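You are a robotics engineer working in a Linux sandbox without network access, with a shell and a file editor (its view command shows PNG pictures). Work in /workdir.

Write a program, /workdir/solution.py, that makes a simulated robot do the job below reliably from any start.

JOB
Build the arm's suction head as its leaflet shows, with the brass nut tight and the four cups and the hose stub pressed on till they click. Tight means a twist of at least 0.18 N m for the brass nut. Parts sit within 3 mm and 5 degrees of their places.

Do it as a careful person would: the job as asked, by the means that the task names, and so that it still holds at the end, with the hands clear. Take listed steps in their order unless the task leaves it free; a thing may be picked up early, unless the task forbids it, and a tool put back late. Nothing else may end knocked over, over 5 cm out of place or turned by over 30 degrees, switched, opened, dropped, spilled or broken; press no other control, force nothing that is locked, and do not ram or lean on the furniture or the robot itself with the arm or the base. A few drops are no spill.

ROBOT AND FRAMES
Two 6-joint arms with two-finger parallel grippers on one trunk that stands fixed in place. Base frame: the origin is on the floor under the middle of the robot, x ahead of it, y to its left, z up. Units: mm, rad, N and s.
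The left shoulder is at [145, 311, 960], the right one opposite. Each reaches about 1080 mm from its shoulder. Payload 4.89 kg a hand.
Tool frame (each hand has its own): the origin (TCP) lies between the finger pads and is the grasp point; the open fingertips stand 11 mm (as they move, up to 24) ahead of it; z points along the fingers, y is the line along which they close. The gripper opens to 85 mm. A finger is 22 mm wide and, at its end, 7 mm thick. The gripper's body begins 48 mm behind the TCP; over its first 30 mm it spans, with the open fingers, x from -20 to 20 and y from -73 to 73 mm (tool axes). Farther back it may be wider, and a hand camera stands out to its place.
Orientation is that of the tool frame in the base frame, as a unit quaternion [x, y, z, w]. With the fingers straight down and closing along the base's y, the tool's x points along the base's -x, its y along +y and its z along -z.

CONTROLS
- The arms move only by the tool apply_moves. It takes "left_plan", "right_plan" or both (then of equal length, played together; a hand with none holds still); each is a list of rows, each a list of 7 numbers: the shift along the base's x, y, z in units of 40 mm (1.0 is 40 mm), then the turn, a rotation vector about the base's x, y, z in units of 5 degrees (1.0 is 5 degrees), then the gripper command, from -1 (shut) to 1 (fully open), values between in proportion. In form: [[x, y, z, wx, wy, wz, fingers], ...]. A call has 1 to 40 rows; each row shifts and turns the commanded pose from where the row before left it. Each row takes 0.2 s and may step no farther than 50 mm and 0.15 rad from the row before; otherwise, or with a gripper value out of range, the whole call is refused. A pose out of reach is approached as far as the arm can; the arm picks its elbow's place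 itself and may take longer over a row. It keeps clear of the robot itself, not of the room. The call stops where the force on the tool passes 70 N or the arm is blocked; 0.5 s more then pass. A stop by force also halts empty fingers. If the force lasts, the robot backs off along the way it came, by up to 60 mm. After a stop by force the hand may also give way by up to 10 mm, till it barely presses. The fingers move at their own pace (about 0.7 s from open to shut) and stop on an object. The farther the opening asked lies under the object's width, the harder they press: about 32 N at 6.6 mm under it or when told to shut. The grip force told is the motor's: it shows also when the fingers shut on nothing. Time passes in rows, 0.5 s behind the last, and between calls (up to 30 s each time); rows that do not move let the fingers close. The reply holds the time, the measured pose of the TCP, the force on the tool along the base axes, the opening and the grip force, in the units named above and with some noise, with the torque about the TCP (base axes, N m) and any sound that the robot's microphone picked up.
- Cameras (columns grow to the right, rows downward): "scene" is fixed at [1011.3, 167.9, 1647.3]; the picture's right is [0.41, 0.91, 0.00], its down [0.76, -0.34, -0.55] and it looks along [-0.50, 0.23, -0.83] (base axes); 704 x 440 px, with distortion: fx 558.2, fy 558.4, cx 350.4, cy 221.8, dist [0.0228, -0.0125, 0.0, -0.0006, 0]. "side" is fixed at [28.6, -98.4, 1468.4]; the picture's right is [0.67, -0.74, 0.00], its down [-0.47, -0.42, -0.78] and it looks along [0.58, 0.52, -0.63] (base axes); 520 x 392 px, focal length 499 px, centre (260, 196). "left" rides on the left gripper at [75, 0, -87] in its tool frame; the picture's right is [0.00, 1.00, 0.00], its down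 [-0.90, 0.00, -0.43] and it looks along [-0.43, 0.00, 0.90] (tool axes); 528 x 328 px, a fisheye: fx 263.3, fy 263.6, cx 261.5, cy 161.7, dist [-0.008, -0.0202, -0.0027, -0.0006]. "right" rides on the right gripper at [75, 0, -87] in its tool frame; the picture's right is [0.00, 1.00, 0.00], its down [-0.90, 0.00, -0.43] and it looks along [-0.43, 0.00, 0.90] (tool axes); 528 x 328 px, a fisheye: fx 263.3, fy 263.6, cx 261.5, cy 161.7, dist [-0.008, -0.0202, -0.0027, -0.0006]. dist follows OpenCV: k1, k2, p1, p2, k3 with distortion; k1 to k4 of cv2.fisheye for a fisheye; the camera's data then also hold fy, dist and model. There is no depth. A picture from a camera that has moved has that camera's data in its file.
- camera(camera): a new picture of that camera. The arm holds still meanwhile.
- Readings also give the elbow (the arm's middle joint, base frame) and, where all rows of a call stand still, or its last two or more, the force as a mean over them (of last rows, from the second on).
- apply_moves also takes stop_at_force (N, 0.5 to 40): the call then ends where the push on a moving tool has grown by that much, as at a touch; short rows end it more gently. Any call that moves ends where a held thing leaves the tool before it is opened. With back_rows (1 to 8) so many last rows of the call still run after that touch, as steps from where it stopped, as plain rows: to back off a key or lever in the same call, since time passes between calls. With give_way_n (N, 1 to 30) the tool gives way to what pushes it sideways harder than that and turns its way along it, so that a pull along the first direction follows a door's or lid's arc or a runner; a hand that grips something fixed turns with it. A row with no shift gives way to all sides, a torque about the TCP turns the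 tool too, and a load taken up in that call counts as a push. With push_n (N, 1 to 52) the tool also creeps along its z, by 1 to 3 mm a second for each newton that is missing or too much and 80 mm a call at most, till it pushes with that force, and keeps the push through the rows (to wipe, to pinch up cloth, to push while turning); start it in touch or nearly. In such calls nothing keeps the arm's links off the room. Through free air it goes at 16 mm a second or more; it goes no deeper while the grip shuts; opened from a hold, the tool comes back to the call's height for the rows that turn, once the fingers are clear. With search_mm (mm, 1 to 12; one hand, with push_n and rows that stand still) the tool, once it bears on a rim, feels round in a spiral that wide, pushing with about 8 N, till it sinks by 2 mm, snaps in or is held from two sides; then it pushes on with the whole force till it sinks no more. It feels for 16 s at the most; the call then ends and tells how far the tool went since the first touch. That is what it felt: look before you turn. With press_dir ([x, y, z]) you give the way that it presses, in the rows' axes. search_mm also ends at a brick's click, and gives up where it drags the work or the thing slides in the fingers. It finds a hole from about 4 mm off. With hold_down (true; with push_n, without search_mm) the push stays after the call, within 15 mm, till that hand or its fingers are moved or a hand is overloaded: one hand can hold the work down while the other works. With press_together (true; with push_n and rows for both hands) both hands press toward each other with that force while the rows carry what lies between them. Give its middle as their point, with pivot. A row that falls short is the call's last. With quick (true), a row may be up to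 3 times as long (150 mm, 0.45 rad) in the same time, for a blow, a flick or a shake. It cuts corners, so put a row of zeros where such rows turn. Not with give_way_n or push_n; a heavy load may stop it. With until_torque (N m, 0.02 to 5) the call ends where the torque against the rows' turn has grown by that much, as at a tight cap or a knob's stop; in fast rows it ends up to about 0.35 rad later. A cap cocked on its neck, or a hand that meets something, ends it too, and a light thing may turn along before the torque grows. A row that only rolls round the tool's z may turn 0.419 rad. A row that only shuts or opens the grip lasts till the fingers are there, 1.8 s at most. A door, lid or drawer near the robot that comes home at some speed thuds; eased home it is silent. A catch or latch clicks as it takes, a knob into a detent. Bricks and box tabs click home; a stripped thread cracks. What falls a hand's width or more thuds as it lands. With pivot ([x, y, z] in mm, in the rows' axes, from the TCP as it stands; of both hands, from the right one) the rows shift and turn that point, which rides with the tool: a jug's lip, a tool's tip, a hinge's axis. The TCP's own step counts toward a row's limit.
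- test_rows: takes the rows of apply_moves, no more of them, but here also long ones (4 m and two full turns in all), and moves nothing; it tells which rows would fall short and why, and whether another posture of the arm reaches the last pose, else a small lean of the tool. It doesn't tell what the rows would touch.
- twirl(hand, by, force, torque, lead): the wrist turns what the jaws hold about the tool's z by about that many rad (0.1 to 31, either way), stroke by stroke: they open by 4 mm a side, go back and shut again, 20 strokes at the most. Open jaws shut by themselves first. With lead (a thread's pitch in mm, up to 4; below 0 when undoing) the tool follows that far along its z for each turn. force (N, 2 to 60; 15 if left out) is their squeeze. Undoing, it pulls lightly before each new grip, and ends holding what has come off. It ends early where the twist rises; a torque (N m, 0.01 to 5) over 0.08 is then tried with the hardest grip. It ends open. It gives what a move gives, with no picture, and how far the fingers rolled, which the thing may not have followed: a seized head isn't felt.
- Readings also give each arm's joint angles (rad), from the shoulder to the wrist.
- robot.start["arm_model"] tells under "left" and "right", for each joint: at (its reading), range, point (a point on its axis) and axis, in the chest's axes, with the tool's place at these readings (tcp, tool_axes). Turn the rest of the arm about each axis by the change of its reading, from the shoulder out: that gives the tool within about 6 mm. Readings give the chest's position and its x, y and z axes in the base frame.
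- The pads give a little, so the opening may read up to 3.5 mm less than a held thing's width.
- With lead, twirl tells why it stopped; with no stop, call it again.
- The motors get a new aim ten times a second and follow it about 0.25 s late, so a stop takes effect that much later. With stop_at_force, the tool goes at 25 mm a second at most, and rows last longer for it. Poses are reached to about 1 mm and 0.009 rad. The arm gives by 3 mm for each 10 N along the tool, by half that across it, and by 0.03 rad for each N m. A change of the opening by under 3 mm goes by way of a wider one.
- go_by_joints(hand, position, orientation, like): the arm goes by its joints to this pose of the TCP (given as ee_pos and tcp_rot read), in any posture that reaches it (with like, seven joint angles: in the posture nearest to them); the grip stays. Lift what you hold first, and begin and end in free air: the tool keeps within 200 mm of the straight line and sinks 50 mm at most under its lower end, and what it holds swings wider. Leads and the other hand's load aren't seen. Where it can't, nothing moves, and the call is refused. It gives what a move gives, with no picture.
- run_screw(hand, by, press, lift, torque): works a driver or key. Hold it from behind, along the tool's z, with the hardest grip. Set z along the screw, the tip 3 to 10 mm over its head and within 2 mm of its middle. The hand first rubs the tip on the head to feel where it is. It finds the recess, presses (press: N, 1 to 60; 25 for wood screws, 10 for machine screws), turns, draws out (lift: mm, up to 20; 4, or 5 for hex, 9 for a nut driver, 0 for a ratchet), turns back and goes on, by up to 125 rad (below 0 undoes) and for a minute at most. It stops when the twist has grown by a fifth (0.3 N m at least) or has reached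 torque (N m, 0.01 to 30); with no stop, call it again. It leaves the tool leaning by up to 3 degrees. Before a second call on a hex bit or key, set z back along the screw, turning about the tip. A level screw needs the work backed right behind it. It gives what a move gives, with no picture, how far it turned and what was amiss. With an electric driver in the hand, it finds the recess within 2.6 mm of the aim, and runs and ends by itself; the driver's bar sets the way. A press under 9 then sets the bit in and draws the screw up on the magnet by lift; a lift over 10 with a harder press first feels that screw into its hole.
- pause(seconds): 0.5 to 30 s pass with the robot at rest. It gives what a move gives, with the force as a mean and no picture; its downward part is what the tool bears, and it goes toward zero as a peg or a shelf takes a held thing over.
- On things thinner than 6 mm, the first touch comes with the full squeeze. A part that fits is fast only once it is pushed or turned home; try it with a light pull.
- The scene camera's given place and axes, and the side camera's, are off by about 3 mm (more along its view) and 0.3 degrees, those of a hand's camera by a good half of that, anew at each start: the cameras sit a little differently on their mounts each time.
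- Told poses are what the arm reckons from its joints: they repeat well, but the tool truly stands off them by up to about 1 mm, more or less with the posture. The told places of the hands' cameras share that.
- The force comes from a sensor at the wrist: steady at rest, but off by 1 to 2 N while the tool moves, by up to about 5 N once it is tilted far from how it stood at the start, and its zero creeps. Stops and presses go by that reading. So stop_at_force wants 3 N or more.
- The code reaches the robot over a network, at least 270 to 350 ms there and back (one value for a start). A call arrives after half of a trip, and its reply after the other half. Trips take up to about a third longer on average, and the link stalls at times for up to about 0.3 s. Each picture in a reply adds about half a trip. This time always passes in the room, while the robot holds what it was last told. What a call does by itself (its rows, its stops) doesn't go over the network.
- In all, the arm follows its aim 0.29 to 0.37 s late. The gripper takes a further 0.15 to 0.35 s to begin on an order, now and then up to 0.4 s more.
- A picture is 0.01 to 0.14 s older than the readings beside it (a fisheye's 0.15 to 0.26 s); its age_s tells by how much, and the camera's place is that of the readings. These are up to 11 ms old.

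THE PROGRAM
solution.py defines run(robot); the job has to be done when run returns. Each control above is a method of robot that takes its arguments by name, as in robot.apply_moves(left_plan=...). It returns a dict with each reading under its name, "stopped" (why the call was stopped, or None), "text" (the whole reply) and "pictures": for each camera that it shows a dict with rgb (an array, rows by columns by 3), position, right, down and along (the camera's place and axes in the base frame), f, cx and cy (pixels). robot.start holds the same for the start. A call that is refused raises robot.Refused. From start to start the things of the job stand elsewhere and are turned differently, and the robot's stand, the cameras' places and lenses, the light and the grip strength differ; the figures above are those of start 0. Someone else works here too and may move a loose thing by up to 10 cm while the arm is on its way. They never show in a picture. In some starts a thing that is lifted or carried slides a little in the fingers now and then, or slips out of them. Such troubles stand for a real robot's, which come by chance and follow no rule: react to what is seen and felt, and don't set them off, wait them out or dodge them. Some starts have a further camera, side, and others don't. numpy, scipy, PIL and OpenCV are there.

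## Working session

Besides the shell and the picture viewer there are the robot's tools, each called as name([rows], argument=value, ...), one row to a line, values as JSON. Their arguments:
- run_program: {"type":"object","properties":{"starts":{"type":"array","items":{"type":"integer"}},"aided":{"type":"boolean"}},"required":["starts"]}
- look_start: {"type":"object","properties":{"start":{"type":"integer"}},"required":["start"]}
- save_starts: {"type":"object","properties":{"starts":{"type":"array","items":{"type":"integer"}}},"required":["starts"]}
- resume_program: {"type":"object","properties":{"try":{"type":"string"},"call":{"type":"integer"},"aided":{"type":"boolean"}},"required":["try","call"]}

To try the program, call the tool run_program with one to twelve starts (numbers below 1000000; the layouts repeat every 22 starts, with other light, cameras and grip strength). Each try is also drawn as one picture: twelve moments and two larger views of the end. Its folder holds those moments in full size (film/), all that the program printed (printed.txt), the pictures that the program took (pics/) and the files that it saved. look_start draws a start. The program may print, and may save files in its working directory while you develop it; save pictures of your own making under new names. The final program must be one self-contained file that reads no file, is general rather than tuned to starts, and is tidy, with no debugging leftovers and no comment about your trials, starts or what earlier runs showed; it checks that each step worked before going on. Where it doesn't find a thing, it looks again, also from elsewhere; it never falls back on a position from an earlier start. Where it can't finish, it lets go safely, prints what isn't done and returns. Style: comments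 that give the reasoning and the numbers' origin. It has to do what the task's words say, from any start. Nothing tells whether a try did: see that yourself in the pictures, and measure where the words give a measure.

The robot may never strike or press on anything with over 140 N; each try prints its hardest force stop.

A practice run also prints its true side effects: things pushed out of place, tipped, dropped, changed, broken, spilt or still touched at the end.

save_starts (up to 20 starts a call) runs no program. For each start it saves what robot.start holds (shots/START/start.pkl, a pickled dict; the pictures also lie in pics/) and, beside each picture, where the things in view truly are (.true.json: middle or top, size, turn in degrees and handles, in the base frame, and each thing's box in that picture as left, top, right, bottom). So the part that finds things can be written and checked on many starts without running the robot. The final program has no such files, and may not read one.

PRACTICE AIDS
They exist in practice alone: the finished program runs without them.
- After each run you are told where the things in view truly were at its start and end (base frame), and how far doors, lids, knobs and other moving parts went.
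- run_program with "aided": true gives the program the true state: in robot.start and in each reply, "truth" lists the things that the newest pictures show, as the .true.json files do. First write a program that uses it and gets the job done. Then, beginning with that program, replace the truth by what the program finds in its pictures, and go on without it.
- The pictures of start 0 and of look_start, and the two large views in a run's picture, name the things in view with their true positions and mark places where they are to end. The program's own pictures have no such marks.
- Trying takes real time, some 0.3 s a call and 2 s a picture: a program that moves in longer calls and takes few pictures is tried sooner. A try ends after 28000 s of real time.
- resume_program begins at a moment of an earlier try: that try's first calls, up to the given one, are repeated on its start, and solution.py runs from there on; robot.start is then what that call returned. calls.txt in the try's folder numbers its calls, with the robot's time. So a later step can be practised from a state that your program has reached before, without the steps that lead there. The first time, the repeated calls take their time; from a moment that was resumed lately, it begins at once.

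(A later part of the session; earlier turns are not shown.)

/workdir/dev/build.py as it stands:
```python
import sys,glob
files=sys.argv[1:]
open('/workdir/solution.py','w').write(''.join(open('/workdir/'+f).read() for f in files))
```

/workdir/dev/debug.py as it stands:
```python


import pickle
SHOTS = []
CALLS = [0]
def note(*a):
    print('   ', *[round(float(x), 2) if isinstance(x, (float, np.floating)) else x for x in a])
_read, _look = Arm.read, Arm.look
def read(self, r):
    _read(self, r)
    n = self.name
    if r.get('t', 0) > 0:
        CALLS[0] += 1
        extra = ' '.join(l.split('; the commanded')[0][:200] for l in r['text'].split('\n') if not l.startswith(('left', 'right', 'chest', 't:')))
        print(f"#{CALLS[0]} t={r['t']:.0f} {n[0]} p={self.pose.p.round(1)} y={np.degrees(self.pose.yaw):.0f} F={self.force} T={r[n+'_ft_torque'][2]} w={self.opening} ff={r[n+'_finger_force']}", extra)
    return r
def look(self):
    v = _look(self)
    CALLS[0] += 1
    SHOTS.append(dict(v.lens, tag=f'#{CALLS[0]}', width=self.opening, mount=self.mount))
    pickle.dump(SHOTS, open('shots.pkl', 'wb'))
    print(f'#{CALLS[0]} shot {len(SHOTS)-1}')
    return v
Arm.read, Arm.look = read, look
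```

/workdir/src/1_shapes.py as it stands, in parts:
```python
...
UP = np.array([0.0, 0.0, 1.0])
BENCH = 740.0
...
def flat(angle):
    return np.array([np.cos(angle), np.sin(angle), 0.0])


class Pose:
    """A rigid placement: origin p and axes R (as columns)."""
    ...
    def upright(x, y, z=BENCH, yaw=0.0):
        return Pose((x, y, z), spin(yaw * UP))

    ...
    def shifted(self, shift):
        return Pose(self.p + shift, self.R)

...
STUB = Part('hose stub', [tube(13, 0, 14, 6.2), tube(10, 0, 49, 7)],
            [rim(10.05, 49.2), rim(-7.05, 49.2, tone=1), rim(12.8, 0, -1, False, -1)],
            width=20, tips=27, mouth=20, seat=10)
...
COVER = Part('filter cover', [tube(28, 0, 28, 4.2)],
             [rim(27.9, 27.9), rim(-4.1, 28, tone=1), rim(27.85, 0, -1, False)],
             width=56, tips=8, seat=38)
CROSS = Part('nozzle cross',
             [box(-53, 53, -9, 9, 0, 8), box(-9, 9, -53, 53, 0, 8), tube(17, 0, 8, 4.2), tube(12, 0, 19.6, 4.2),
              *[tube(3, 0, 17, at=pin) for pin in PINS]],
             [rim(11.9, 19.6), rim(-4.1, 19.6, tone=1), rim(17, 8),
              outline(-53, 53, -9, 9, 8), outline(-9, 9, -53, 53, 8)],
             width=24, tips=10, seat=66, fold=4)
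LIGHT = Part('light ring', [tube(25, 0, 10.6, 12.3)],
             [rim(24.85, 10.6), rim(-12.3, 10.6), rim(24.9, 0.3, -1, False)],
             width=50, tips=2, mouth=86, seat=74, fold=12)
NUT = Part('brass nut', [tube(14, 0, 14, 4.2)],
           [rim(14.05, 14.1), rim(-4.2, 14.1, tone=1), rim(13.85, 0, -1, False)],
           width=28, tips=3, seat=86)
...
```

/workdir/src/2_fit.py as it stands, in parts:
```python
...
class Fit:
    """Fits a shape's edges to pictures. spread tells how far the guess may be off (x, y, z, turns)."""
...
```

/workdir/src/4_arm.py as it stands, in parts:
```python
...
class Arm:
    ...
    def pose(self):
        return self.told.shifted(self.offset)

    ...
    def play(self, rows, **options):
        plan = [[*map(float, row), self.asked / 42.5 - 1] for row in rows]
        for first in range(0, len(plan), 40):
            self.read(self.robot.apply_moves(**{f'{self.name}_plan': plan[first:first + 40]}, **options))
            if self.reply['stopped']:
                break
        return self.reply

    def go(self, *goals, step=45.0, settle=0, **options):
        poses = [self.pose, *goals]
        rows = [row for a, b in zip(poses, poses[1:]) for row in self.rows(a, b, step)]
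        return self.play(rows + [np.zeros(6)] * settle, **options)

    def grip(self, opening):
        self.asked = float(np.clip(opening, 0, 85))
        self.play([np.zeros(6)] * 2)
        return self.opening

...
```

View /workdir/start0/pics/000_scene.png

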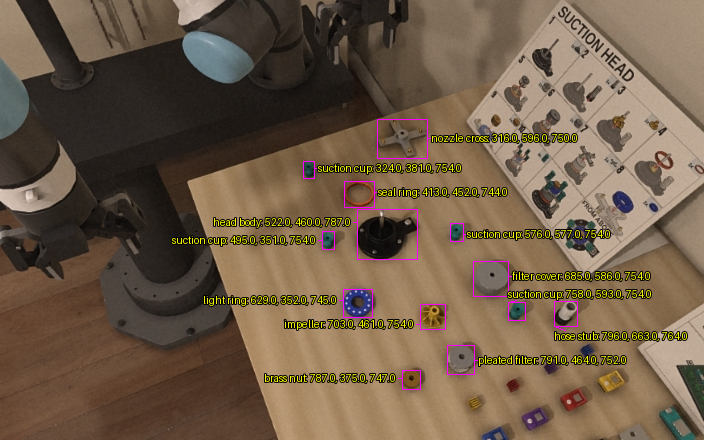

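```bash
cd /workdir; tail -45 runs/019_start0/solution.py; grep -n calibrated runs/021_start*/printed.txt; head -5 runs/019_start0/calls.txt; python - <<'E'
import pickle
s=pickle.load(open('shots/22/start.pkl','rb'))
print(s.keys()); print(s['arm_model']['left'])
E
```

```text
    h=Fit([v],part,v.tool@held,spread=np.array([2,2,.1,1e-3,1e-3,.1]),reach=2,others=[(BODY,body)]); print('held',h,(v.tool.inverse()@h.pose).p.round(2))
    h2=Fit([v],part,v.tool@held,spread=np.array([2,2,2,.1,.1,.1]),reach=2,others=[(BODY,body)]); print('held6',h2,(v.tool.inverse()@h2.pose).p.round(2))
    b=Fit([v],BODY,body,others=[(part,h.pose)],reach=2); print('body',b)
    d=b.pose.out([*at,0])-h.pose.p; d[2]=0; print('corr',d)
    return d,b.pose,h.pose
def foot(arm,held): return (arm.pose@held).p[2]-BENCH
def put(arm,part,held,body,at,top,yaw,push=15,off=(0,0)):
    d,b,hp=hover(arm,part,held,body,at,top+6,yaw)
    d=body.out([*at,0])-hp.p+[*off,0]; d[2]=0; print('corr used',d)
    say(arm,'looked')
    arm.go(arm.pose.shifted(d-3*UP)); say(arm,'corr')
    z=BENCH+part.seat+held.p[2]
    for i in range(4):
        arm.go(Pose((*arm.pose.p[:2],z-4),arm.pose.R),step=8,stop_at_force=6); say(arm,'slide'); print('  foot at',foot(arm,held))
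        if foot(arm,held)<part.seat+2: break
    if foot(arm,held)>part.seat+3:
        arm.play([np.zeros(6)]*3,push_n=10,search_mm=3); say(arm,'search'); print('  foot at',foot(arm,held))
        arm.go(Pose((*arm.pose.p[:2],z-4),arm.pose.R),step=8,stop_at_force=6); say(arm,'slide'); print('  foot at',foot(arm,held))
    if push:
        arm.play([np.zeros(6)]*3,push_n=push); say(arm,'push'); print('  foot at',foot(arm,held))
    look(arm,'in '+part.name)
def leave(arm,part,body,at,extra=5):
    arm.grip(part.width+extra); say(arm,'open'); arm.go(Pose((*arm.pose.p[:2],BENCH+140),arm.pose.R),settle=2); say(arm,'up')
    v=look(arm,'done '+part.name); print(Fit([v],BODY,body)); print(Fit([v],part,body@Pose((*at,part.seat)),spread=np.array([2,2,2,.01,.01,.01])))
def run(robot):
    arm=Arm(robot,'left'); arm.asked=57; arm.mount=np.array([-0.9956,-2.2265,-1.6042,-.0018,.0017,-.003])
    body=Pose.upright(525.25,447.3,yaw=np.radians(92.2)); lean=np.radians(30)
    arm.asked=62; arm.go(arm.pose.shifted(60*UP),settle=1); arm.asked=20
    ring=Pose.upright(414,453)
    def wall(ring,yaw,up):
        t=tool((0,0,0),yaw,lean)
        return t.shifted(ring.p+(2.5+up)*UP-3*flat(yaw)-26.7*flat(yaw+np.pi/2)-t.out([-11,0,24.3]))
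    yaw=np.pi*0.75
    arm.go(wall(ring,yaw,60),wall(ring,yaw,18),settle=2); v=look(arm,'hover'); f=Fit([v],SEAL,ring); print(f); ring=f.pose
    arm.go(wall(ring,yaw,0),step=6,stop_at_force=4); say(arm,'down'); arm.grip(0); say(arm,'grip'); v=look(arm,'grip'); f=Fit([v],SEAL,ring); print(f)
    held=v.tool.inverse()@f.pose
    arm.go(wall(ring,yaw,110),wall(body,np.pi,110),wall(body,np.pi,42),settle=2); say(arm,'over'); v=look(arm,'over')
    h=Fit([v],SEAL,v.tool@held,spread=np.array([2,2,2,.1,.1,.01])); print('held',h,v.tool@held and (v.tool@held).p)
    b=Fit([v],BODY,body,others=[(SEAL,h.pose)]); print(b); held=v.tool.inverse()@h.pose
    d=b.pose.p-h.pose.p; d[2]=-3; print(d)
    arm.go(arm.pose.shifted(d)); 
    arm.go(arm.pose.shifted(-12*UP),step=3,stop_at_force=4); say(arm,'down'); print(foot(arm,held),(arm.pose@held).p); v=look(arm,'down')
    print(Fit([v],SEAL,v.tool@held,spread=np.array([2,2,2,.1,.1,.01])))
    arm.grip(14); say(arm,'open'); arm.go(arm.pose.shifted(20*UP),settle=2); v=look(arm,'open'); f=Fit([v],SEAL,body@Pose((0,0,31)),spread=np.array([2,2,3,.1,.1,.01])); print(f)
    arm.go(arm.pose.shifted(60*UP),tool(body.p+125*UP,np.pi),settle=2); v=look(arm,'after'); f=Fit([v],SEAL,body@Pose((0,0,31)),spread=np.array([2,2,3,.1,.1,.01])); print(f)
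runs/021_start22/printed.txt:13:    calibrated [521.46 448.43 740.  ] yaw 92.0 tilt 0.0 share 0.90/854 err [0.07 0.07 0.  ] [-8.0820e-01  1.8900e-01 -4.6947e+00 -2.7000e-03  5.0000e-04 -2.9000e-03]
runs/021_start7/printed.txt:13:    calibrated [670.64 456.66 740.  ] yaw -137.9 tilt 0.0 share 0.94/887 err [0.06 0.06 0.  ] [ 1.9290e-01 -1.4475e+00 -3.1099e+00  1.9000e-03  1.3000e-03 -1.0000e-03]
1 2.5 s apply_moves
2 2.9 s camera
3 6.9 s apply_moves
4 7.3 s camera
5 9.2 s apply_moves
dict_keys(['stopped', 'text', 't', 'left_ee_pos', 'left_tcp_rot', 'left_contact_force', 'left_ft_torque', 'left_width', 'left_finger_force', 'left_joint angles', 'left_elbow', 'right_ee_pos', 'right_tcp_rot', 'right_contact_force', 'right_ft_torque', 'right_width', 'right_finger_force', 'right_joint angles', 'right_elbow', 'chest position', 'chest axes', 'pictures', 'arm_model'])
{'at': [-0.83305, -0.20071, 0.0, 1.88496, 1.68459, 1.57149, -0.83427], 'range': [[-2.96706, 2.96706], [-1.65806, 1.95477], [0.0, 0.0], [0.03491, 2.86234], [-1.15192, 4.76475], [-2.96706, 2.96706], [-3.05433, 3.05433]], 'point': [[60.0, 420.0, 0.0], [162.1, 327.2, 0.0], [162.1, 327.2, 0.0], [8.2, 352.6, 416.5], [270.2, 640.8, 372.1], [364.1, 555.4, 372.1], [431.4, 629.5, 272.2]], 'axis': [[0.0, 0.0, -1.0], [-0.74, 0.6726, 0.0], [0.0, 0.0, 0.0], [-0.74, 0.6726, 0.0], [0.74, -0.6726, 0.0], [0.6726, 0.74, 0.0005], [0.0002, -0.0008, 1.0]], 'slides': [False, False, False, False, False, False, False], 'tcp': [431.4, 629.6, 130.1], 'tool_axes': [[-1.0, 0.0011, 0.0002], [0.0011, 1.0, 0.0008], [-0.0002, 0.0008, -1.0]]}
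```

```bash
cd /workdir; cat > dev/test5.py <<'E'


def last(arm):
    return arm.reply[f'{arm.name}_joint angles'][-1]

def roll(arm, by, pace=0.41, **o):
    n = int(np.ceil(abs(by) / pace))
    return arm.play([[0, 0, 0, *(arm.told.R[:, 2] * np.degrees(by / n) / 5)]] * n, **o)

def cross_yaw(arm, near):
    v = arm.look()
    fits = [Fit([v], CROSS, Pose.upright(*near, BENCH + 66.5, a), np.array([30, 30, .01, 1e-6, 1e-6, .3]), others=[(NUT, Pose.upright(*near, BENCH + 88)), (LIGHT, Pose.upright(*near, BENCH + 74))], reach=4) for a in np.radians(np.arange(0, 90, 6))]
    f = max(fits, key=lambda f: f.share * f.count)
    note('cross', f)
    return f

def run(robot):
    robot.start.setdefault('arm_model', {'left': {'point': [[60.0, 420.0, 0.0]]}})
    arm = Arm(robot, 'left'); arm.asked = 0; arm.mount = np.array([-.8082, .189, -4.6947, -.0027, .0005, -.0029])
    note(last(arm))
    total = 0
    for k in range(9):
        j = last(arm)
        r = roll(arm, j + 2.95, push_n=8, until_torque=0.08)
        total += j - last(arm)
        note('turned', total, 'joint', last(arm), 'tq', r['left_ft_torque'])
        if r['stopped']:
            break
        arm.grip(37)
        roll(arm, last(arm) - 2.95)
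        arm.grip(0)
    cross_yaw(arm, arm.pose.p[:2])
    arm.grip(37)
    roll(arm, last(arm) - 1.5)
    arm.grip(0)
    for t in (0.15, 0.25, 0.25):
        arm.play([np.zeros(6)] * 3, push_n=15)
        j = last(arm)
        r = roll(arm, 1.0, pace=0.04, push_n=15, until_torque=t)
        note('turned', j - last(arm), 'tq', r['left_ft_torque'])
        r = arm.play([np.zeros(6)] * 3)
        note('tq', r['left_ft_torque'])
        cross_yaw(arm, arm.pose.p[:2])
        arm.grip(37); arm.grip(0)
    arm.grip(40)
    arm.go(arm.pose.shifted(30 * UP), settle=2)
    cross_yaw(arm, arm.pose.p[:2])
E
python dev/build.py src/1_shapes.py src/2_fit.py src/4_arm.py src/5_job.py dev/debug.py dev/test5.py
```

```text
(no output)
```

resume_program(try="021_start22", call=127, aided=true)

```text
start 22: the program ran to its end; ended at 309 s after 38 calls; force stops 0; side effects: none; picture: runs/022_start22/film.png
truly, at the start (base frame, mm): head body middle [522.0, 460.0, 787.0], turned 92.0 degrees; impeller middle [703.0, 461.0, 754.0], turned 33.0 degrees; pleated filter middle [791.0, 464.0, 752.0], turned -141.0 degrees; seal ring middle [413.0, 452.0, 744.0], turned 1.0 degrees; filter cover middle [685.0, 586.0, 754.0], turned 51.0 degrees; nozzle cross middle [316.0, 596.0, 750.0], turned -95.0 degrees; light ring middle [629.0, 352.0, 745.0], turned 165.0 degrees; brass nut middle [787.0, 375.0, 747.0], turned 80.0 degrees; suction cup middle [495.0, 351.0, 754.0], turned 9.0 degrees; suction cup middle [324.0, 381.0, 754.0], turned -80.0 degrees; suction cup middle [758.0, 593.0, 754.0], turned -58.0 degrees; suction cup middle [576.0, 577.0, 754.0], turned -73.0 degrees; hose stub middle [796.0, 663.0, 764.0], turned -29.0 degrees; suction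 head leaflet middle [541.0, 841.0, 873.0], turned 0.0 degrees
truly, at the end (base frame, mm): head body middle [524.0, 461.0, 787.0], turned 85.0 degrees; impeller middle [522.0, 447.0, 764.0], turned 2.0 degrees; pleated filter middle [523.0, 447.0, 790.0], turned -148.0 degrees; seal ring middle [523.0, 447.0, 774.0], turned -50.0 degrees; filter cover middle [522.0, 447.0, 792.0], turned 69.0 degrees; nozzle cross middle [522.0, 447.0, 816.0], turned -7.0 degrees; light ring middle [522.0, 447.0, 819.0], turned -105.0 degrees; brass nut middle [523.0, 447.0, 837.0], turned 155.0 degrees; suction cup middle [495.0, 351.0, 754.0], turned 9.0 degrees; suction cup middle [324.0, 381.0, 754.0], turned -80.0 degrees; suction cup middle [758.0, 593.0, 754.0], turned -58.0 degrees; suction cup middle [576.0, 577.0, 754.0], turned -73.0 degrees; hose stub middle [528.0, 505.0, 774.0], turned 9.0 degrees; yellow heat sink middle [862.0, 448.0, 748.0], turned 0.0 degrees; red heat sink middle [862.0, 520.0, 748.0], turned 0.0 degrees; suction head leaflet middle [541.0, 841.0, 873.0], turned 0.0 degrees
topped in row 2 (left hand): the torque grew by the amount asked
    turned 15.02 joint 2.82 tq [-0.03, 0.03, 0.0]
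#15 shot 0
    cross [520.35 449.21 806.5 ] yaw 47.4 tilt 0.0 share 0.72/58 err [0.15 0.25 0.01]
#16 t=254 l p=[520.1 448.4 849. ] y=4 F=[-0.1  0.1  0. ] T=0.0 w=36.7 ff=0.1 
#17 t=256 l p=[520.  448.3 849. ] y=-74 F=[ 0.  -0.1 -0.7] T=0.01 w=36.7 ff=0.1 
#18 t=258 l p=[520.3 448.4 849.2] y=-74 F=[0.9 0.5 0. ] T=-0.01 w=28.1 ff=30.9 
#19 t=260 l p=[520.3 448.4 849. ] y=-74 F=[-3.4 -0.6 15.6] T=0.0 w=28.1 ff=30.9 
#20 t=266 l p=[520.4 448.4 848.9] y=-106 F=[0.  0.5 0.8] T=-0.09 w=28.1 ff=30.8 stopped in row 15 (left hand): the torque grew by the amount asked
    turned 0.56 tq [0.0, -0.04, -0.09]
#21 t=267 l p=[520.4 448.4 848.9] y=-106 F=[-0.3 -0.3  0.1] T=-0.04 w=28.1 ff=30.4 
    tq [0.03, -0.01, -0.04]
#22 shot 1
    cross [520.84 447.53 806.5 ] yaw 16.9 tilt 0.0 share 0.81/63 err [0.18 0.15 0.01]
#23 t=270 l p=[520.5 448.1 848.6] y=-106 F=[ 0.1 -0.1  0.2] T=0.01 w=36.7 ff=0.0 
#24 t=271 l p=[520.4 448.  848.7] y=-106 F=[-0.6  0.2  0.2] T=0.01 w=28.1 ff=30.9 
#25 t=273 l p=[520.5 448.  848.6] y=-106 F=[-3.7 -0.5 15.8] T=0.01 w=28.1 ff=30.8 
#26 t=281 l p=[520.9 447.8 848.7] y=-163 F=[-4.1 -0.7 15.6] T=0.18 w=27.5 ff=31.1 
    turned 0.99 tq [-0.1, 0.09, 0.18]
#27 t=283 l p=[520.9 447.8 848.7] y=-163 F=[-3.9 -1.1 15.7] T=0.07 w=27.5 ff=31.2 
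    tq [-0.02, 0.1, 0.07]
#28 shot 2
    cross [520.47 447.89 806.5 ] yaw 50.0 tilt 0.0 share 0.73/63 err [0.13 0.2  0.01]
#29 t=286 l p=[520.7 448.2 848.7] y=-163 F=[-0.2 -0.1  0.1] T=-0.01 w=36.7 ff=0.0 
#30 t=288 l p=[520.6 448.1 848.8] y=-163 F=[-0.9 -0.4 -0.2] T=-0.01 w=28.1 ff=31.2 
#31 t=289 l p=[520.6 448.1 848.7] y=-163 F=[-4.7 -1.  17.5] T=0.0 w=27.5 ff=30.0 
#32 t=298 l p=[521.4 448.6 848.8] y=140 F=[-4.2 -0.9 15.8] T=0.18 w=28.1 ff=31.1 
    turned 1.0 tq [-0.09, 0.05, 0.18]
#33 t=300 l p=[521.5 448.6 848.8] y=140 F=[-4.1 -0.6 15.3] T=0.07 w=28.1 ff=30.6 
    tq [-0.11, 0.05, 0.07]
#34 shot 3
    cross [520.9  448.46 806.5 ] yaw 83.0 tilt 0.0 share 0.74/62 err [0.25 0.16 0.01]
#35 t=302 l p=[521.2 448.6 848.6] y=140 F=[-0.3  0.1 -0.1] T=0.01 w=37.2 ff=0.0 
#36 t=304 l p=[521.2 448.6 848.7] y=140 F=[-0.7  0.   0.1] T=0.0 w=28.1 ff=30.6 
#37 t=306 l p=[521.2 448.6 848.7] y=140 F=[-0.8 -0.1 -0.5] T=-0.01 w=40.0 ff=0.0 
#38 t=308 l p=[520.5 447.6 873.2] y=140 F=[ 0.  -0.4 -0.2] T=-0.01 w=40.0 ff=0.1 
#39 shot 4
    cross [521.15 448.23 806.5 ] yaw 82.9 tilt 0.0 share 0.77/73 err [0.18 0.16 0.01]
```

```bash
cd /workdir; head -22 runs/022_start22/printed.txt | cut -c1-250
```

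```text
#1 t=209 l p=[521.1 447.  859.7] y=-153 F=[-0.3  0.2  0.6] T=0.0 w=28.1 ff=31.0 stopped in row 2 (left hand): the force on the tool changed by as much as was asked
    0.11
#2 t=213 l p=[521.4 447.4 859.2] y=31 F=[-1.8 -0.2  5.5] T=0.02 w=28.1 ff=30.3 
    turned 3.06 joint -2.95 tq [0.0, -0.08, 0.02]
#3 t=216 l p=[521.3 447.4 859.2] y=31 F=[-0.6  0.   0.1] T=0.0 w=37.2 ff=0.0 
#4 t=220 l p=[521.2 447.1 856.3] y=10 F=[0.  0.4 0.2] T=0.0 w=37.2 ff=0.0 
#5 t=222 l p=[521.2 447.3 856.5] y=9 F=[-0.3  1.3  0.5] T=0.01 w=28.7 ff=30.9 
#6 t=228 l p=[521.5 446.1 854.1] y=31 F=[-1.6 -3.5  7.7] T=0.04 w=28.1 ff=31.2 
    turned 8.97 joint -2.96 tq [-0.18, -0.09, 0.04]
#7 t=230 l p=[521.5 446.1 854.1] y=31 F=[-0.2 -0.3  0.2] T=0.01 w=37.2 ff=0.0 
#8 t=234 l p=[520.7 447.  851.3] y=10 F=[-0.1  0.3 -0.6] T=0.0 w=37.2 ff=0.0 
#9 t=236 l p=[520.6 446.7 851.4] y=10 F=[ 0.1 -1.5  0.4] T=-0.03 w=28.7 ff=30.6 
#10 t=242 l p=[521.5 447.  849.6] y=31 F=[-2.9 -0.1  7.4] T=0.02 w=28.4 ff=31.1 
    turned 14.88 joint -2.95 tq [-0.11, 0.0, 0.02]
#11 t=244 l p=[521.5 447.  849.6] y=31 F=[-0.2  0.2  0.3] T=-0.01 w=37.6 ff=0.0 
#12 t=248 l p=[521.4 447.2 847.9] y=9 F=[0.5 0.3 3.2] T=-0.02 w=37.6 ff=0.3 
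#13 t=250 l p=[521.  447.2 848.6] y=9 F=[-0.9  0.2  6.3] T=-0.04 w=28.7 ff=27.9 
#14 t=252 l p=[521.  447.3 848.6] y=2 F=[0.6 0.2 1. ] T=0.0 w=28.7 ff=27.2 stopped in row 2 (left hand): the torque grew by the amount asked
    turned 15.02 joint 2.82 tq [-0.03, 0.03, 0.0]
#15 shot 0
    cross [520.35 449.21 806.5 ] yaw 47.4 tilt 0.0 share 0.72/58 err [0.15 0.25 0.01]
#16 t=254 l p=[520.1 448.4 849. ] y=4 F=[-0.1  0.1  0. ] T=0.0 w=36.7 ff=0.1 
```

View /workdir/runs/022_start22/film.png

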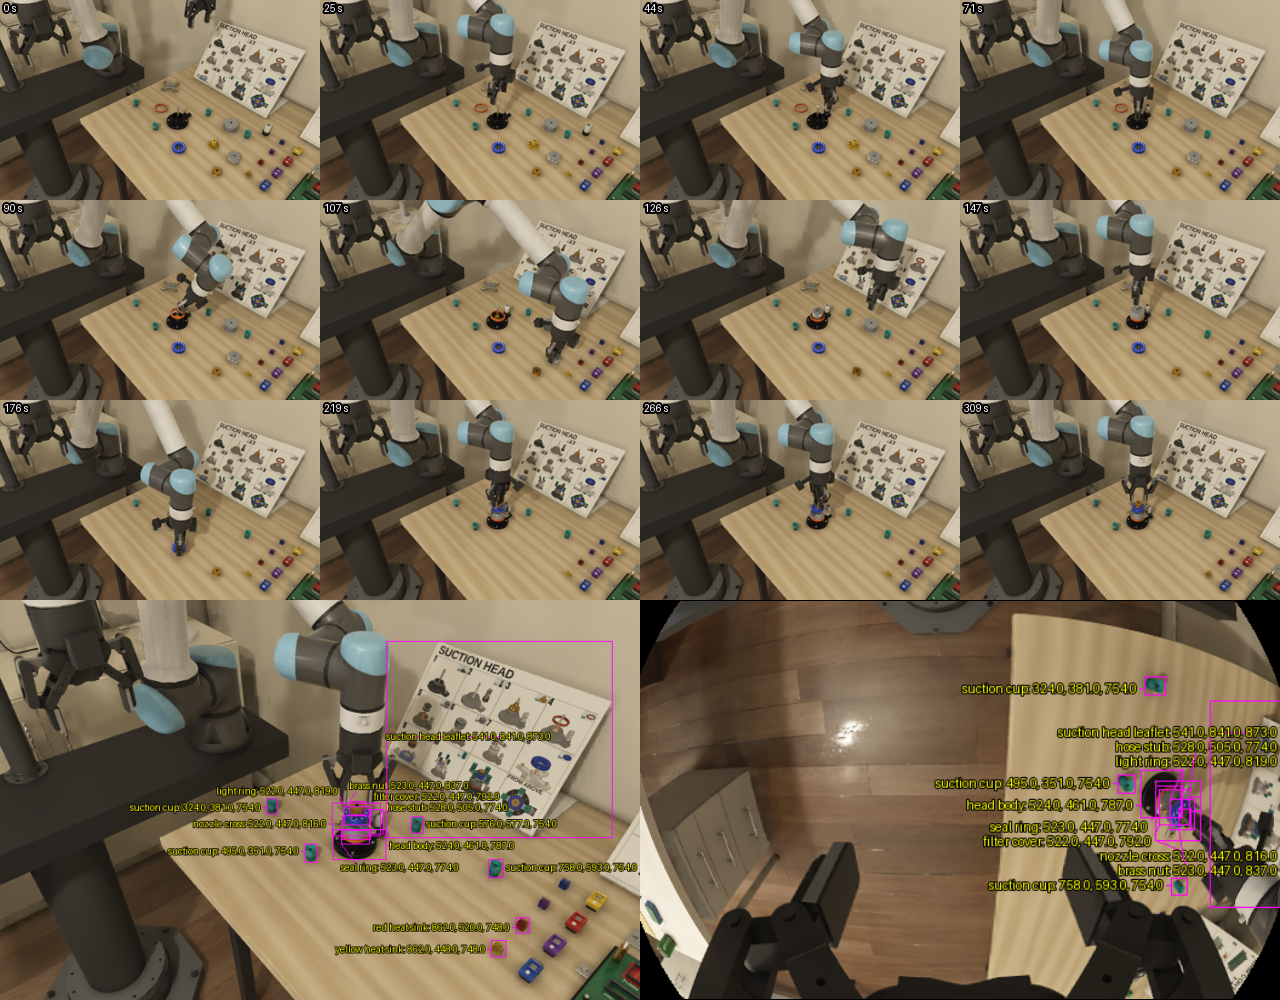

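```bash
cd /workdir; cat dev/show.py; python dev/show.py runs/022_start22 0,1,2,3,4
```

```text
import pickle,sys,cv2,numpy as np
S=pickle.load(open(sys.argv[1]+'/shots.pkl','rb'))
print([(i,s['tag']) for i,s in enumerate(S)])
idx=[int(a) for a in sys.argv[2].split(",") if int(a)<len(S)]
ims=[]
for i in idx:
    im=(255*(S[i]['rgb'][:,:,::-1]/255.)**0.7).astype(np.uint8)[90:328,142:380]
    im=cv2.resize(im,None,fx=2.2,fy=2.2,interpolation=cv2.INTER_CUBIC); cv2.putText(im,f"{i} {S[i]['tag']}",(5,20),0,0.6,(0,255,255),1); ims.append(im)
while len(ims)%3: ims.append(ims[0]*0)
cv2.imwrite('dev/a.png',np.vstack([np.hstack(ims[i:i+3]) for i in range(0,len(ims),3)]))
[(0, '#15'), (1, '#22'), (2, '#28'), (3, '#34'), (4, '#39')]
```

View /workdir/dev/a.png

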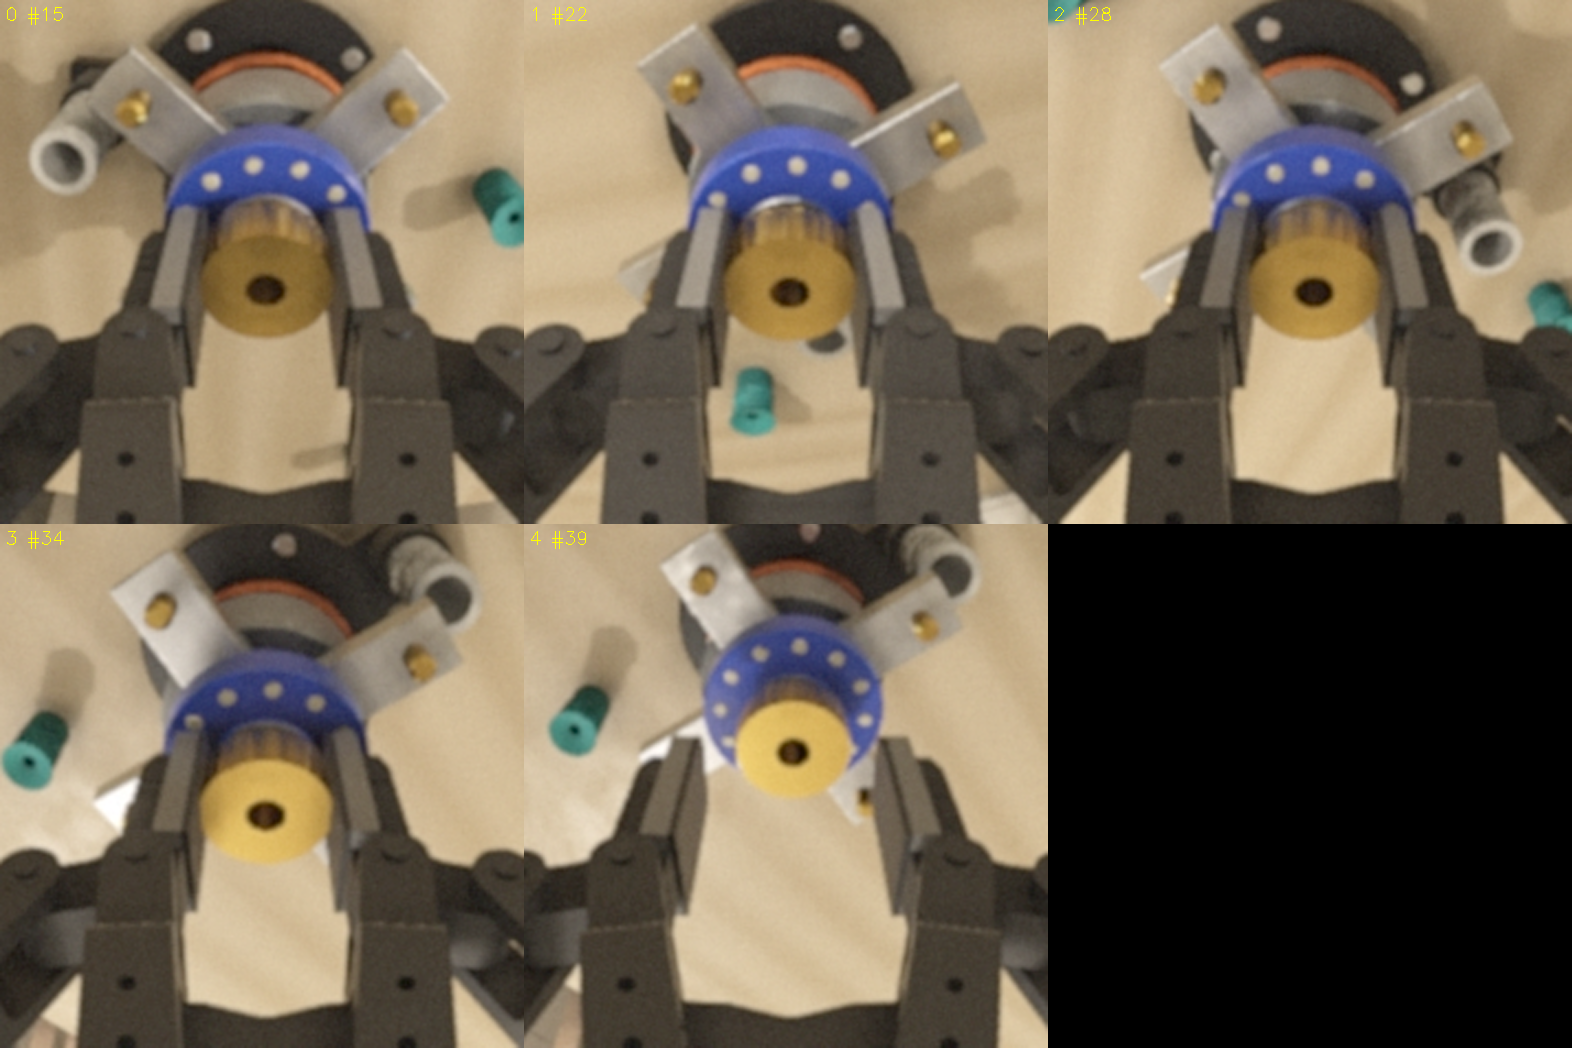

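```bash
cd /workdir; python - <<'E'
s=open('dev/test5.py').read()
s=s[:s.index('def run(')]+'''
def body_yaw(arm, near, v=None):
    v = v or arm.look()
    fits = [Fit([v], STUB, Pose.upright(*(near + 58 * flat(a)[:2]), BENCH + 9.5), others=[(COVER, Pose.upright(*near, BENCH + 38))], reach=4) for a in np.radians(np.arange(0, 360, 6))]
    f = max(fits, key=lambda f: f.share ** 2 * f.count)
    note('stub', f, np.degrees(np.arctan2(*(f.pose.p[:2] - near)[::-1])))

def run(robot):
    robot.start.setdefault('arm_model', {'left': {'point': [[60.0, 420.0, 0.0]]}})
    arm = Arm(robot, 'left'); arm.asked = 0; arm.mount = np.array([-.8082, .189, -4.6947, -.0027, .0005, -.0029])
    print(robot.start['text'])
    total, z0 = 0, arm.pose.p[2]
    for k in range(9):
        j = last(arm)
        r = roll(arm, j + 2.95, push_n=8, until_torque=0.08)
        if k == 0: print(r['text'])
        total += j - last(arm)
        note('turned', total, 'joint', last(arm), 'tq', r['left_ft_torque'], 'expected z', z0 - 1.25 * total / 6.283)
        if r['stopped']:
            print(r['text'])
            break
        arm.grip(37)
        arm.go(arm.pose.shifted(3 * UP))
        roll(arm, last(arm) - 2.95)
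        dz = z0 - 1.25 * total / 6.283 - arm.pose.p[2]
        if abs(dz) > 1: arm.go(arm.pose.shifted(dz * UP))
        arm.grip(0)
    f = cross_yaw(arm, arm.pose.p[:2]); body_yaw(arm, f.pose.p[:2])
    for t in (0.2, 0.3, 0.4):
        z = arm.pose.p[2]
        arm.grip(37)
        arm.go(arm.pose.shifted(8 * UP))
        roll(arm, last(arm) + 2.0 - 1.0 * (t == 0.2) * 0)
        arm.go(arm.pose.shifted((z - arm.pose.p[2]) * UP))
        arm.grip(0)
        arm.play([np.zeros(6)] * 3, push_n=18)
        j = last(arm)
        r = roll(arm, 0.8, pace=0.04, push_n=18, until_torque=t)
        print(r['text'])
        note('turned', j - last(arm), 'tq', r['left_ft_torque'])
        f = cross_yaw(arm, arm.pose.p[:2]); body_yaw(arm, f.pose.p[:2])
    arm.grip(40)
    arm.go(arm.pose.shifted(30 * UP), settle=2)
    cross_yaw(arm, arm.pose.p[:2])
'''
open('dev/test5.py','w').write(s)
E
python dev/build.py src/1_shapes.py src/2_fit.py src/4_arm.py src/5_job.py dev/debug.py dev/test5.py
```

```text
(no output)
```

resume_program(try="021_start22", call=127, aided=true)

```text
start 22: the program ran to its end; ended at 355 s after 65 calls; force stops 0; side effects: none; picture: runs/023_start22/film.png
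truly, at the start (base frame, mm): head body middle [522.0, 460.0, 787.0], turned 92.0 degrees; impeller middle [703.0, 461.0, 754.0], turned 33.0 degrees; pleated filter middle [791.0, 464.0, 752.0], turned -141.0 degrees; seal ring middle [413.0, 452.0, 744.0], turned 1.0 degrees; filter cover middle [685.0, 586.0, 754.0], turned 51.0 degrees; nozzle cross middle [316.0, 596.0, 750.0], turned -95.0 degrees; light ring middle [629.0, 352.0, 745.0], turned 165.0 degrees; brass nut middle [787.0, 375.0, 747.0], turned 80.0 degrees; suction cup middle [495.0, 351.0, 754.0], turned 9.0 degrees; suction cup middle [324.0, 381.0, 754.0], turned -80.0 degrees; suction cup middle [758.0, 593.0, 754.0], turned -58.0 degrees; suction cup middle [576.0, 577.0, 754.0], turned -73.0 degrees; hose stub middle [796.0, 663.0, 764.0], turned -29.0 degrees; suction head leaflet middle [541.0, 841.0, 873.0], turned 0.0 degrees
truly, at the end (base frame, mm): head body middle [539.0, 455.0, 787.0], turned 28.0 degrees; seal ring middle [527.0, 449.0, 774.0], turned -108.0 degrees; filter cover middle [526.0, 449.0, 792.0], turned 10.0 degrees; nozzle cross middle [527.0, 449.0, 816.0], turned -156.0 degrees; light ring middle [527.0, 449.0, 819.0], turned 92.0 degrees; brass nut middle [527.0, 449.0, 833.0], turned 26.0 degrees; suction cup middle [495.0, 351.0, 754.0], turned 9.0 degrees; suction cup middle [324.0, 381.0, 754.0], turned -80.0 degrees; suction cup middle [758.0, 593.0, 754.0], turned -58.0 degrees; suction cup middle [576.0, 577.0, 754.0], turned -73.0 degrees; hose stub middle [578.0, 476.0, 774.0], turned -48.0 degrees; yellow heat sink middle [862.0, 448.0, 748.0], turned 0.0 degrees; red heat sink middle [862.0, 520.0, 748.0], turned 0.0 degrees; purple heat sink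 middle [862.0, 592.0, 748.0], turned 0.0 degrees; suction head leaflet middle [541.0, 841.0, 873.0], turned 0.0 degrees; blue driver module middle [920.0, 448.0, 751.0], turned 0.0 degrees
right_width: 85.2
right_finger_force: 0.1
right_joint angles: [0.754, 0.182, 0.0, 1.44, 1.62, 1.571, 0.754]
right_elbow: [110.9, -362.0, 1377.9]
left joints allow a turn about the tool's z of: [0.873, -5.061]
chest position: [-0.0, -0.0, 960.1]
chest axes: [[1.0, 0.0, 0.0], [0.0, 1.0, 0.0001], [0.0, -0.0001, 1.0]]
stopped in row 4 (left hand): the torque grew by the amount asked; the commanded pose is now the measured one
    turned 0.1 tq [0.0, -0.1, -0.08]
#53 shot 4
    cross [524.14 450.94 806.5 ] yaw 66.2 tilt 0.0 share 0.48/95 err [0.18 0.15 0.01]
#54 shot 5
    stub [546.99 501.73 749.5 ] yaw 0.0 tilt 0.0 share 0.65/68 err [0.14 0.14 0.  ] 65.77
#55 t=334 l p=[522.8 449.5 848.9] y=80 F=[-0.6  0.2 -0.3] T=0.0 w=37.2 ff=0.1 
#56 t=335 l p=[522.9 449.4 856.4] y=80 F=[ 0.1  0.2 -0.6] T=0.0 w=37.2 ff=0.0 
#57 t=336 l p=[522.9 449.4 856.5] y=86 F=[ 0.1  0.1 -0.1] T=-0.01 w=37.2 ff=0.0 
#58 t=338 l p=[523.1 449.5 848.9] y=86 F=[0.1 0.  0.6] T=0.01 w=37.2 ff=0.1 
#59 t=339 l p=[522.8 449.4 849.2] y=86 F=[-1.2  0.1  0.6] T=0.0 w=28.4 ff=30.5 
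#60 t=341 l p=[522.9 449.4 848.7] y=85 F=[-4.6 -1.  17.8] T=-0.06 w=28.1 ff=30.6 
#61 t=349 l p=[524.8 449.9 848.8] y=40 F=[ 0.  -0.9 16.7] T=0.32 w=28.1 ff=31.2 
t: 348.7
left_ee_pos: [526.1, 448.6, 848.9]
left_tcp_rot: [0.938, 0.346, 0.004, -0.002]
left_contact_force: [0.0, -0.9, 16.7]
left_ft_torque: [-0.23, -0.02, 0.32]
left_width: 28.1
left_finger_force: 31.2
left_joint angles: [-0.351, 0.188, 0.0, 2.204, 2.402, 1.576, -2.784]
left_elbow: [137.8, 441.0, 1376.9]
right_ee_pos: [382.2, 66.2, 1116.1]
right_tcp_rot: [0.0, 1.0, 0.0, -0.001]
right_contact_force: [-0.3, 1.2, -0.4]
right_ft_torque: [-0.19, -0.05, 0.02]
right_width: 85.2
right_finger_force: 0.0
right_joint angles: [0.754, 0.182, 0.0, 1.44, 1.62, 1.571, 0.754]
right_elbow: [110.9, -362.0, 1377.9]
left joints allow a turn about the tool's z of: [0.175, -5.76]
chest position: [-0.2, -0.2, 960.1]
chest axes: [[1.0, 0.0, 0.0003], [0.0, 1.0, 0.0003], [-0.0003, -0.0003, 1.0]]
    turned 0.79 tq [-0.23, -0.02, 0.32]
#62 shot 6
    cross [524.96 450.3  806.5 ] yaw 24.4 tilt 0.0 share 0.81/80 err [0.13 0.15 0.01]
#63 shot 7
    stub [576.01 476.83 749.5 ] yaw 0.0 tilt 0.0 share 0.63/68 err [0.15 0.13 0.  ] 27.46
#64 t=353 l p=[524.7 450.1 848.8] y=40 F=[-0.3  0.2 -0.2] T=-0.01 w=40.0 ff=0.1 
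#65 t=354 l p=[522.9 450.  871.8] y=40 F=[ 0.3  0.  -0.7] T=-0.01 w=40.0 ff=0.0 
#66 shot 8
    cross [525.3  450.65 806.5 ] yaw 24.0 tilt 0.0 share 0.68/114 err [0.13 0.13 0.01]
```

```bash
cd /workdir; grep -v '^right\|^chest' runs/023_start22/printed.txt | cut -c1-260 | head -95
```

```text
#1 t=209 l p=[521.1 447.  859.7] y=-153 F=[-0.3  0.2  0.6] T=0.0 w=28.1 ff=31.0 stopped in row 2 (left hand): the force on the tool changed by as much as was asked
t: 209.4
left_ee_pos: [521.1, 447.0, 859.7]
left_tcp_rot: [-0.23, 0.973, 0.001, 0.001]
left_contact_force: [-0.3, 0.2, 0.6]
left_ft_torque: [0.01, -0.07, 0.0]
left_width: 28.1
left_finger_force: 31.0
left_joint angles: [-0.353, 0.155, 0.0, 2.204, 2.36, 1.573, 0.112]
left_elbow: [124.2, 436.0, 1380.0]
left joints allow a turn about the tool's z of: [3.142, -2.793]
stopped in row 2 (left hand): the force on the tool changed by as much as was asked; the commanded pose now lies on the row's line, as far along as the tool got
#2 t=213 l p=[521.6 447.4 859.2] y=31 F=[-2.  -0.3  5.4] T=0.04 w=28.1 ff=30.3 
t: 213.1
left_ee_pos: [521.6, 447.4, 859.2]
left_tcp_rot: [0.963, 0.269, 0.001, -0.002]
left_contact_force: [-2.0, -0.3, 5.4]
left_ft_torque: [0.05, -0.08, 0.04]
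left_width: 28.1
left_finger_force: 30.3
left_joint angles: [-0.351, 0.157, 0.0, 2.204, 2.365, 1.576, -2.948]
left_elbow: [125.1, 435.9, 1380.1]
left joints allow a turn about the tool's z of: [0.0, -5.934]
    turned 3.06 joint -2.95 tq [0.05, -0.08, 0.04] expected z 859.09
#3 t=215 l p=[521.6 447.4 859.2] y=31 F=[-0.6  0.4  0.3] T=0.0 w=37.2 ff=0.0 
#4 t=216 l p=[521.6 447.4 859.2] y=31 F=[-0.5  0.2  0.2] T=0.0 w=37.2 ff=0.1 
#5 t=220 l p=[521.2 447.2 859.5] y=9 F=[-0.2 -0.1 -0.7] T=0.0 w=37.2 ff=0.1 
#6 t=223 l p=[521.1 447.3 859.6] y=9 F=[-0.5  0.6  0.3] T=0.0 w=28.7 ff=30.9 
#7 t=229 l p=[521.  446.9 857.2] y=31 F=[-4.5 -1.5  7.7] T=0.04 w=28.1 ff=31.5 
    turned 8.97 joint -2.96 tq [0.03, 0.0, 0.04] expected z 857.92
#8 t=231 l p=[521.  446.9 857.2] y=31 F=[-0.1  0.   0.2] T=0.0 w=37.2 ff=0.1 
#9 t=232 l p=[521.  446.9 857.2] y=31 F=[-0.2 -0.1  0.1] T=-0.01 w=37.2 ff=0.1 
#10 t=236 l p=[521.1 447.1 857.3] y=9 F=[-0.5 -0.1  0.4] T=-0.01 w=37.2 ff=0.0 
#11 t=238 l p=[521.  447.1 857.4] y=9 F=[-0.5  0.5  0.8] T=0.0 w=28.7 ff=30.5 
#12 t=244 l p=[521.  446.6 855.8] y=31 F=[-1.7 -0.2  7.6] T=0.02 w=28.7 ff=30.7 
    turned 14.86 joint -2.94 tq [0.0, 0.04, 0.02] expected z 856.74
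#13 t=246 l p=[520.9 446.7 855.8] y=31 F=[-0.2  0.   0. ] T=0.0 w=36.7 ff=0.1 
#14 t=247 l p=[521.  446.7 855.9] y=31 F=[-0.2 -0.2  0. ] T=0.01 w=36.7 ff=0.1 
#15 t=251 l p=[521.2 446.9 856. ] y=9 F=[ 0.   0.2 -0.1] T=-0.01 w=36.7 ff=0.1 
#16 t=252 l p=[521.2 447.  856. ] y=9 F=[-0.3 -0.1  0.2] T=-0.01 w=28.7 ff=31.0 
#17 t=259 l p=[521.3 446.9 853.9] y=31 F=[-1.1 -0.2  7.8] T=0.04 w=28.7 ff=30.4 
    turned 20.76 joint -2.95 tq [-0.02, 0.08, 0.04] expected z 855.57
#18 t=261 l p=[521.3 446.9 853.9] y=31 F=[0.4 0.  0. ] T=0.0 w=37.2 ff=0.1 
#19 t=262 l p=[521.3 446.9 853.9] y=31 F=[ 0.3  0.4 -0.2] T=0.0 w=37.2 ff=0.1 
#20 t=266 l p=[521.3 447.1 854. ] y=9 F=[-0.3 -0.3  0.2] T=0.0 w=37.2 ff=0.1 
#21 t=267 l p=[521.4 447.1 855.1] y=9 F=[0.4 0.2 0. ] T=0.0 w=37.2 ff=0.0 
#22 t=269 l p=[521.5 447.1 855.1] y=9 F=[0.2 0.3 0.5] T=-0.01 w=28.7 ff=30.8 
#23 t=274 l p=[521.4 447.  853.3] y=31 F=[-1.2 -0.4  7.3] T=0.02 w=28.4 ff=30.6 
    turned 26.65 joint -2.94 tq [0.02, 0.04, 0.02] expected z 854.4
#24 t=277 l p=[521.3 447.  853.4] y=31 F=[-0.1  0.   0.2] T=-0.01 w=36.7 ff=0.0 
#25 t=278 l p=[521.3 447.  853.4] y=31 F=[-0.4  0.2  0.2] T=-0.01 w=36.7 ff=0.1 
#26 t=282 l p=[521.4 447.2 853.5] y=9 F=[-0.3  0.3 -0.2] T=0.0 w=36.7 ff=0.0 
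#27 t=284 l p=[521.4 447.2 853.6] y=8 F=[ 0.2 -0.3 -0.1] T=-0.01 w=28.1 ff=30.6 
#28 t=290 l p=[521.7 447.  851.9] y=31 F=[-2.2  0.2  7.1] T=0.03 w=28.1 ff=30.5 
    turned 32.53 joint -2.94 tq [-0.1, -0.01, 0.03] expected z 853.23
#29 t=293 l p=[521.6 447.1 852. ] y=31 F=[-0.1  0.3 -0.3] T=0.0 w=37.2 ff=0.0 
#30 t=294 l p=[521.6 447.1 852. ] y=31 F=[-0.2  0.1 -0.1] T=-0.01 w=37.2 ff=0.0 
#31 t=298 l p=[521.7 447.2 851.9] y=9 F=[-0.8  0.2  0.3] T=0.01 w=37.2 ff=0.1 
#32 t=299 l p=[521.5 447.1 852.9] y=9 F=[-0.5  0.  -0.2] T=-0.01 w=37.2 ff=0.1 
#33 t=301 l p=[521.5 447.1 853. ] y=9 F=[-0.1  0.2 -0.3] T=0.0 w=28.7 ff=31.2 
#34 t=306 l p=[522.5 447.6 849.9] y=59 F=[-0.1  0.9 -0.1] T=-0.1 w=28.1 ff=30.6 stopped in row 15 (left hand): the torque grew by the amount asked
    turned 37.95 joint -2.46 tq [-0.06, 0.09, -0.1] expected z 852.15
t: 306.0
left_ee_pos: [522.5, 447.6, 849.9]
left_tcp_rot: [0.872, 0.489, 0.006, -0.006]
left_contact_force: [-0.1, 0.9, -0.1]
left_ft_torque: [-0.06, 0.09, -0.1]
left_width: 28.1
left_finger_force: 30.6
left_joint angles: [-0.346, 0.178, 0.0, 2.215, 2.402, 1.585, -2.464]
left_elbow: [132.9, 439.1, 1378.1]
left joints allow a turn about the tool's z of: [0.524, -5.411]
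stopped in row 15 (left hand): the torque grew by the amount asked; the commanded pose is now the measured one
#35 shot 0
    cross [520.23 450.84 806.5 ] yaw 66.5 tilt 0.0 share 0.42/108 err [0.17 0.17 0.01]
#36 shot 1
    stub [541.19 503.37 749.5 ] yaw 0.0 tilt 0.0 share 0.53/68 err [0.14 0.18 0.  ] 68.24
#37 t=310 l p=[521.  448.8 850. ] y=59 F=[-0.4 -0.2  0. ] T=-0.01 w=37.2 ff=0.0 
#38 t=311 l p=[520.9 448.7 858.2] y=59 F=[-0.5  0.1 -0.8] T=-0.01 w=37.2 ff=0.1 
#39 t=312 l p=[520.9 448.7 858.3] y=85 F=[ 0.   0.3 -0.2] T=-0.02 w=37.2 ff=0.0 
#40 t=313 l p=[521.3 448.9 849.9] y=85 F=[-0.5  0.   0. ] T=0.0 w=37.2 ff=0.0 
#41 t=315 l p=[521.2 448.9 849.9] y=85 F=[-0.6  0.4 -0.2] T=0.02 w=28.4 ff=30.7 
#42 t=317 l p=[521.2 448.9 848.7] y=85 F=[-4.2 -1.3 18.3] T=0.07 w=28.4 ff=30.9 
#43 t=318 l p=[521.6 449.2 848.8] y=84 F=[-0.2  0.8  0.5] T=-0.08 w=28.4 ff=30.8 stopped in row 3 (left hand): the torque grew by the amount asked
t: 318.0
left_ee_pos: [523.0, 448.0, 848.8]
left_tcp_rot: [0.742, 0.67, 0.004, -0.004]
left_contact_force: [-0.2, 0.8, 0.5]
left_ft_torque: [-0.04, -0.04, -0.08]
left_width: 28.4
left_finger_force: 30.8
left_joint angles: [-0.349, 0.183, 0.0, 2.211, 2.4, 1.58, -2.023]
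left_elbow: [135.0, 439.9, 1378.0]
left joints allow a turn about the tool's z of: [1.047, -5.061]
stopped in row 3 (left hand): the torque grew by the amount asked; the commanded pose is now the measured one
```

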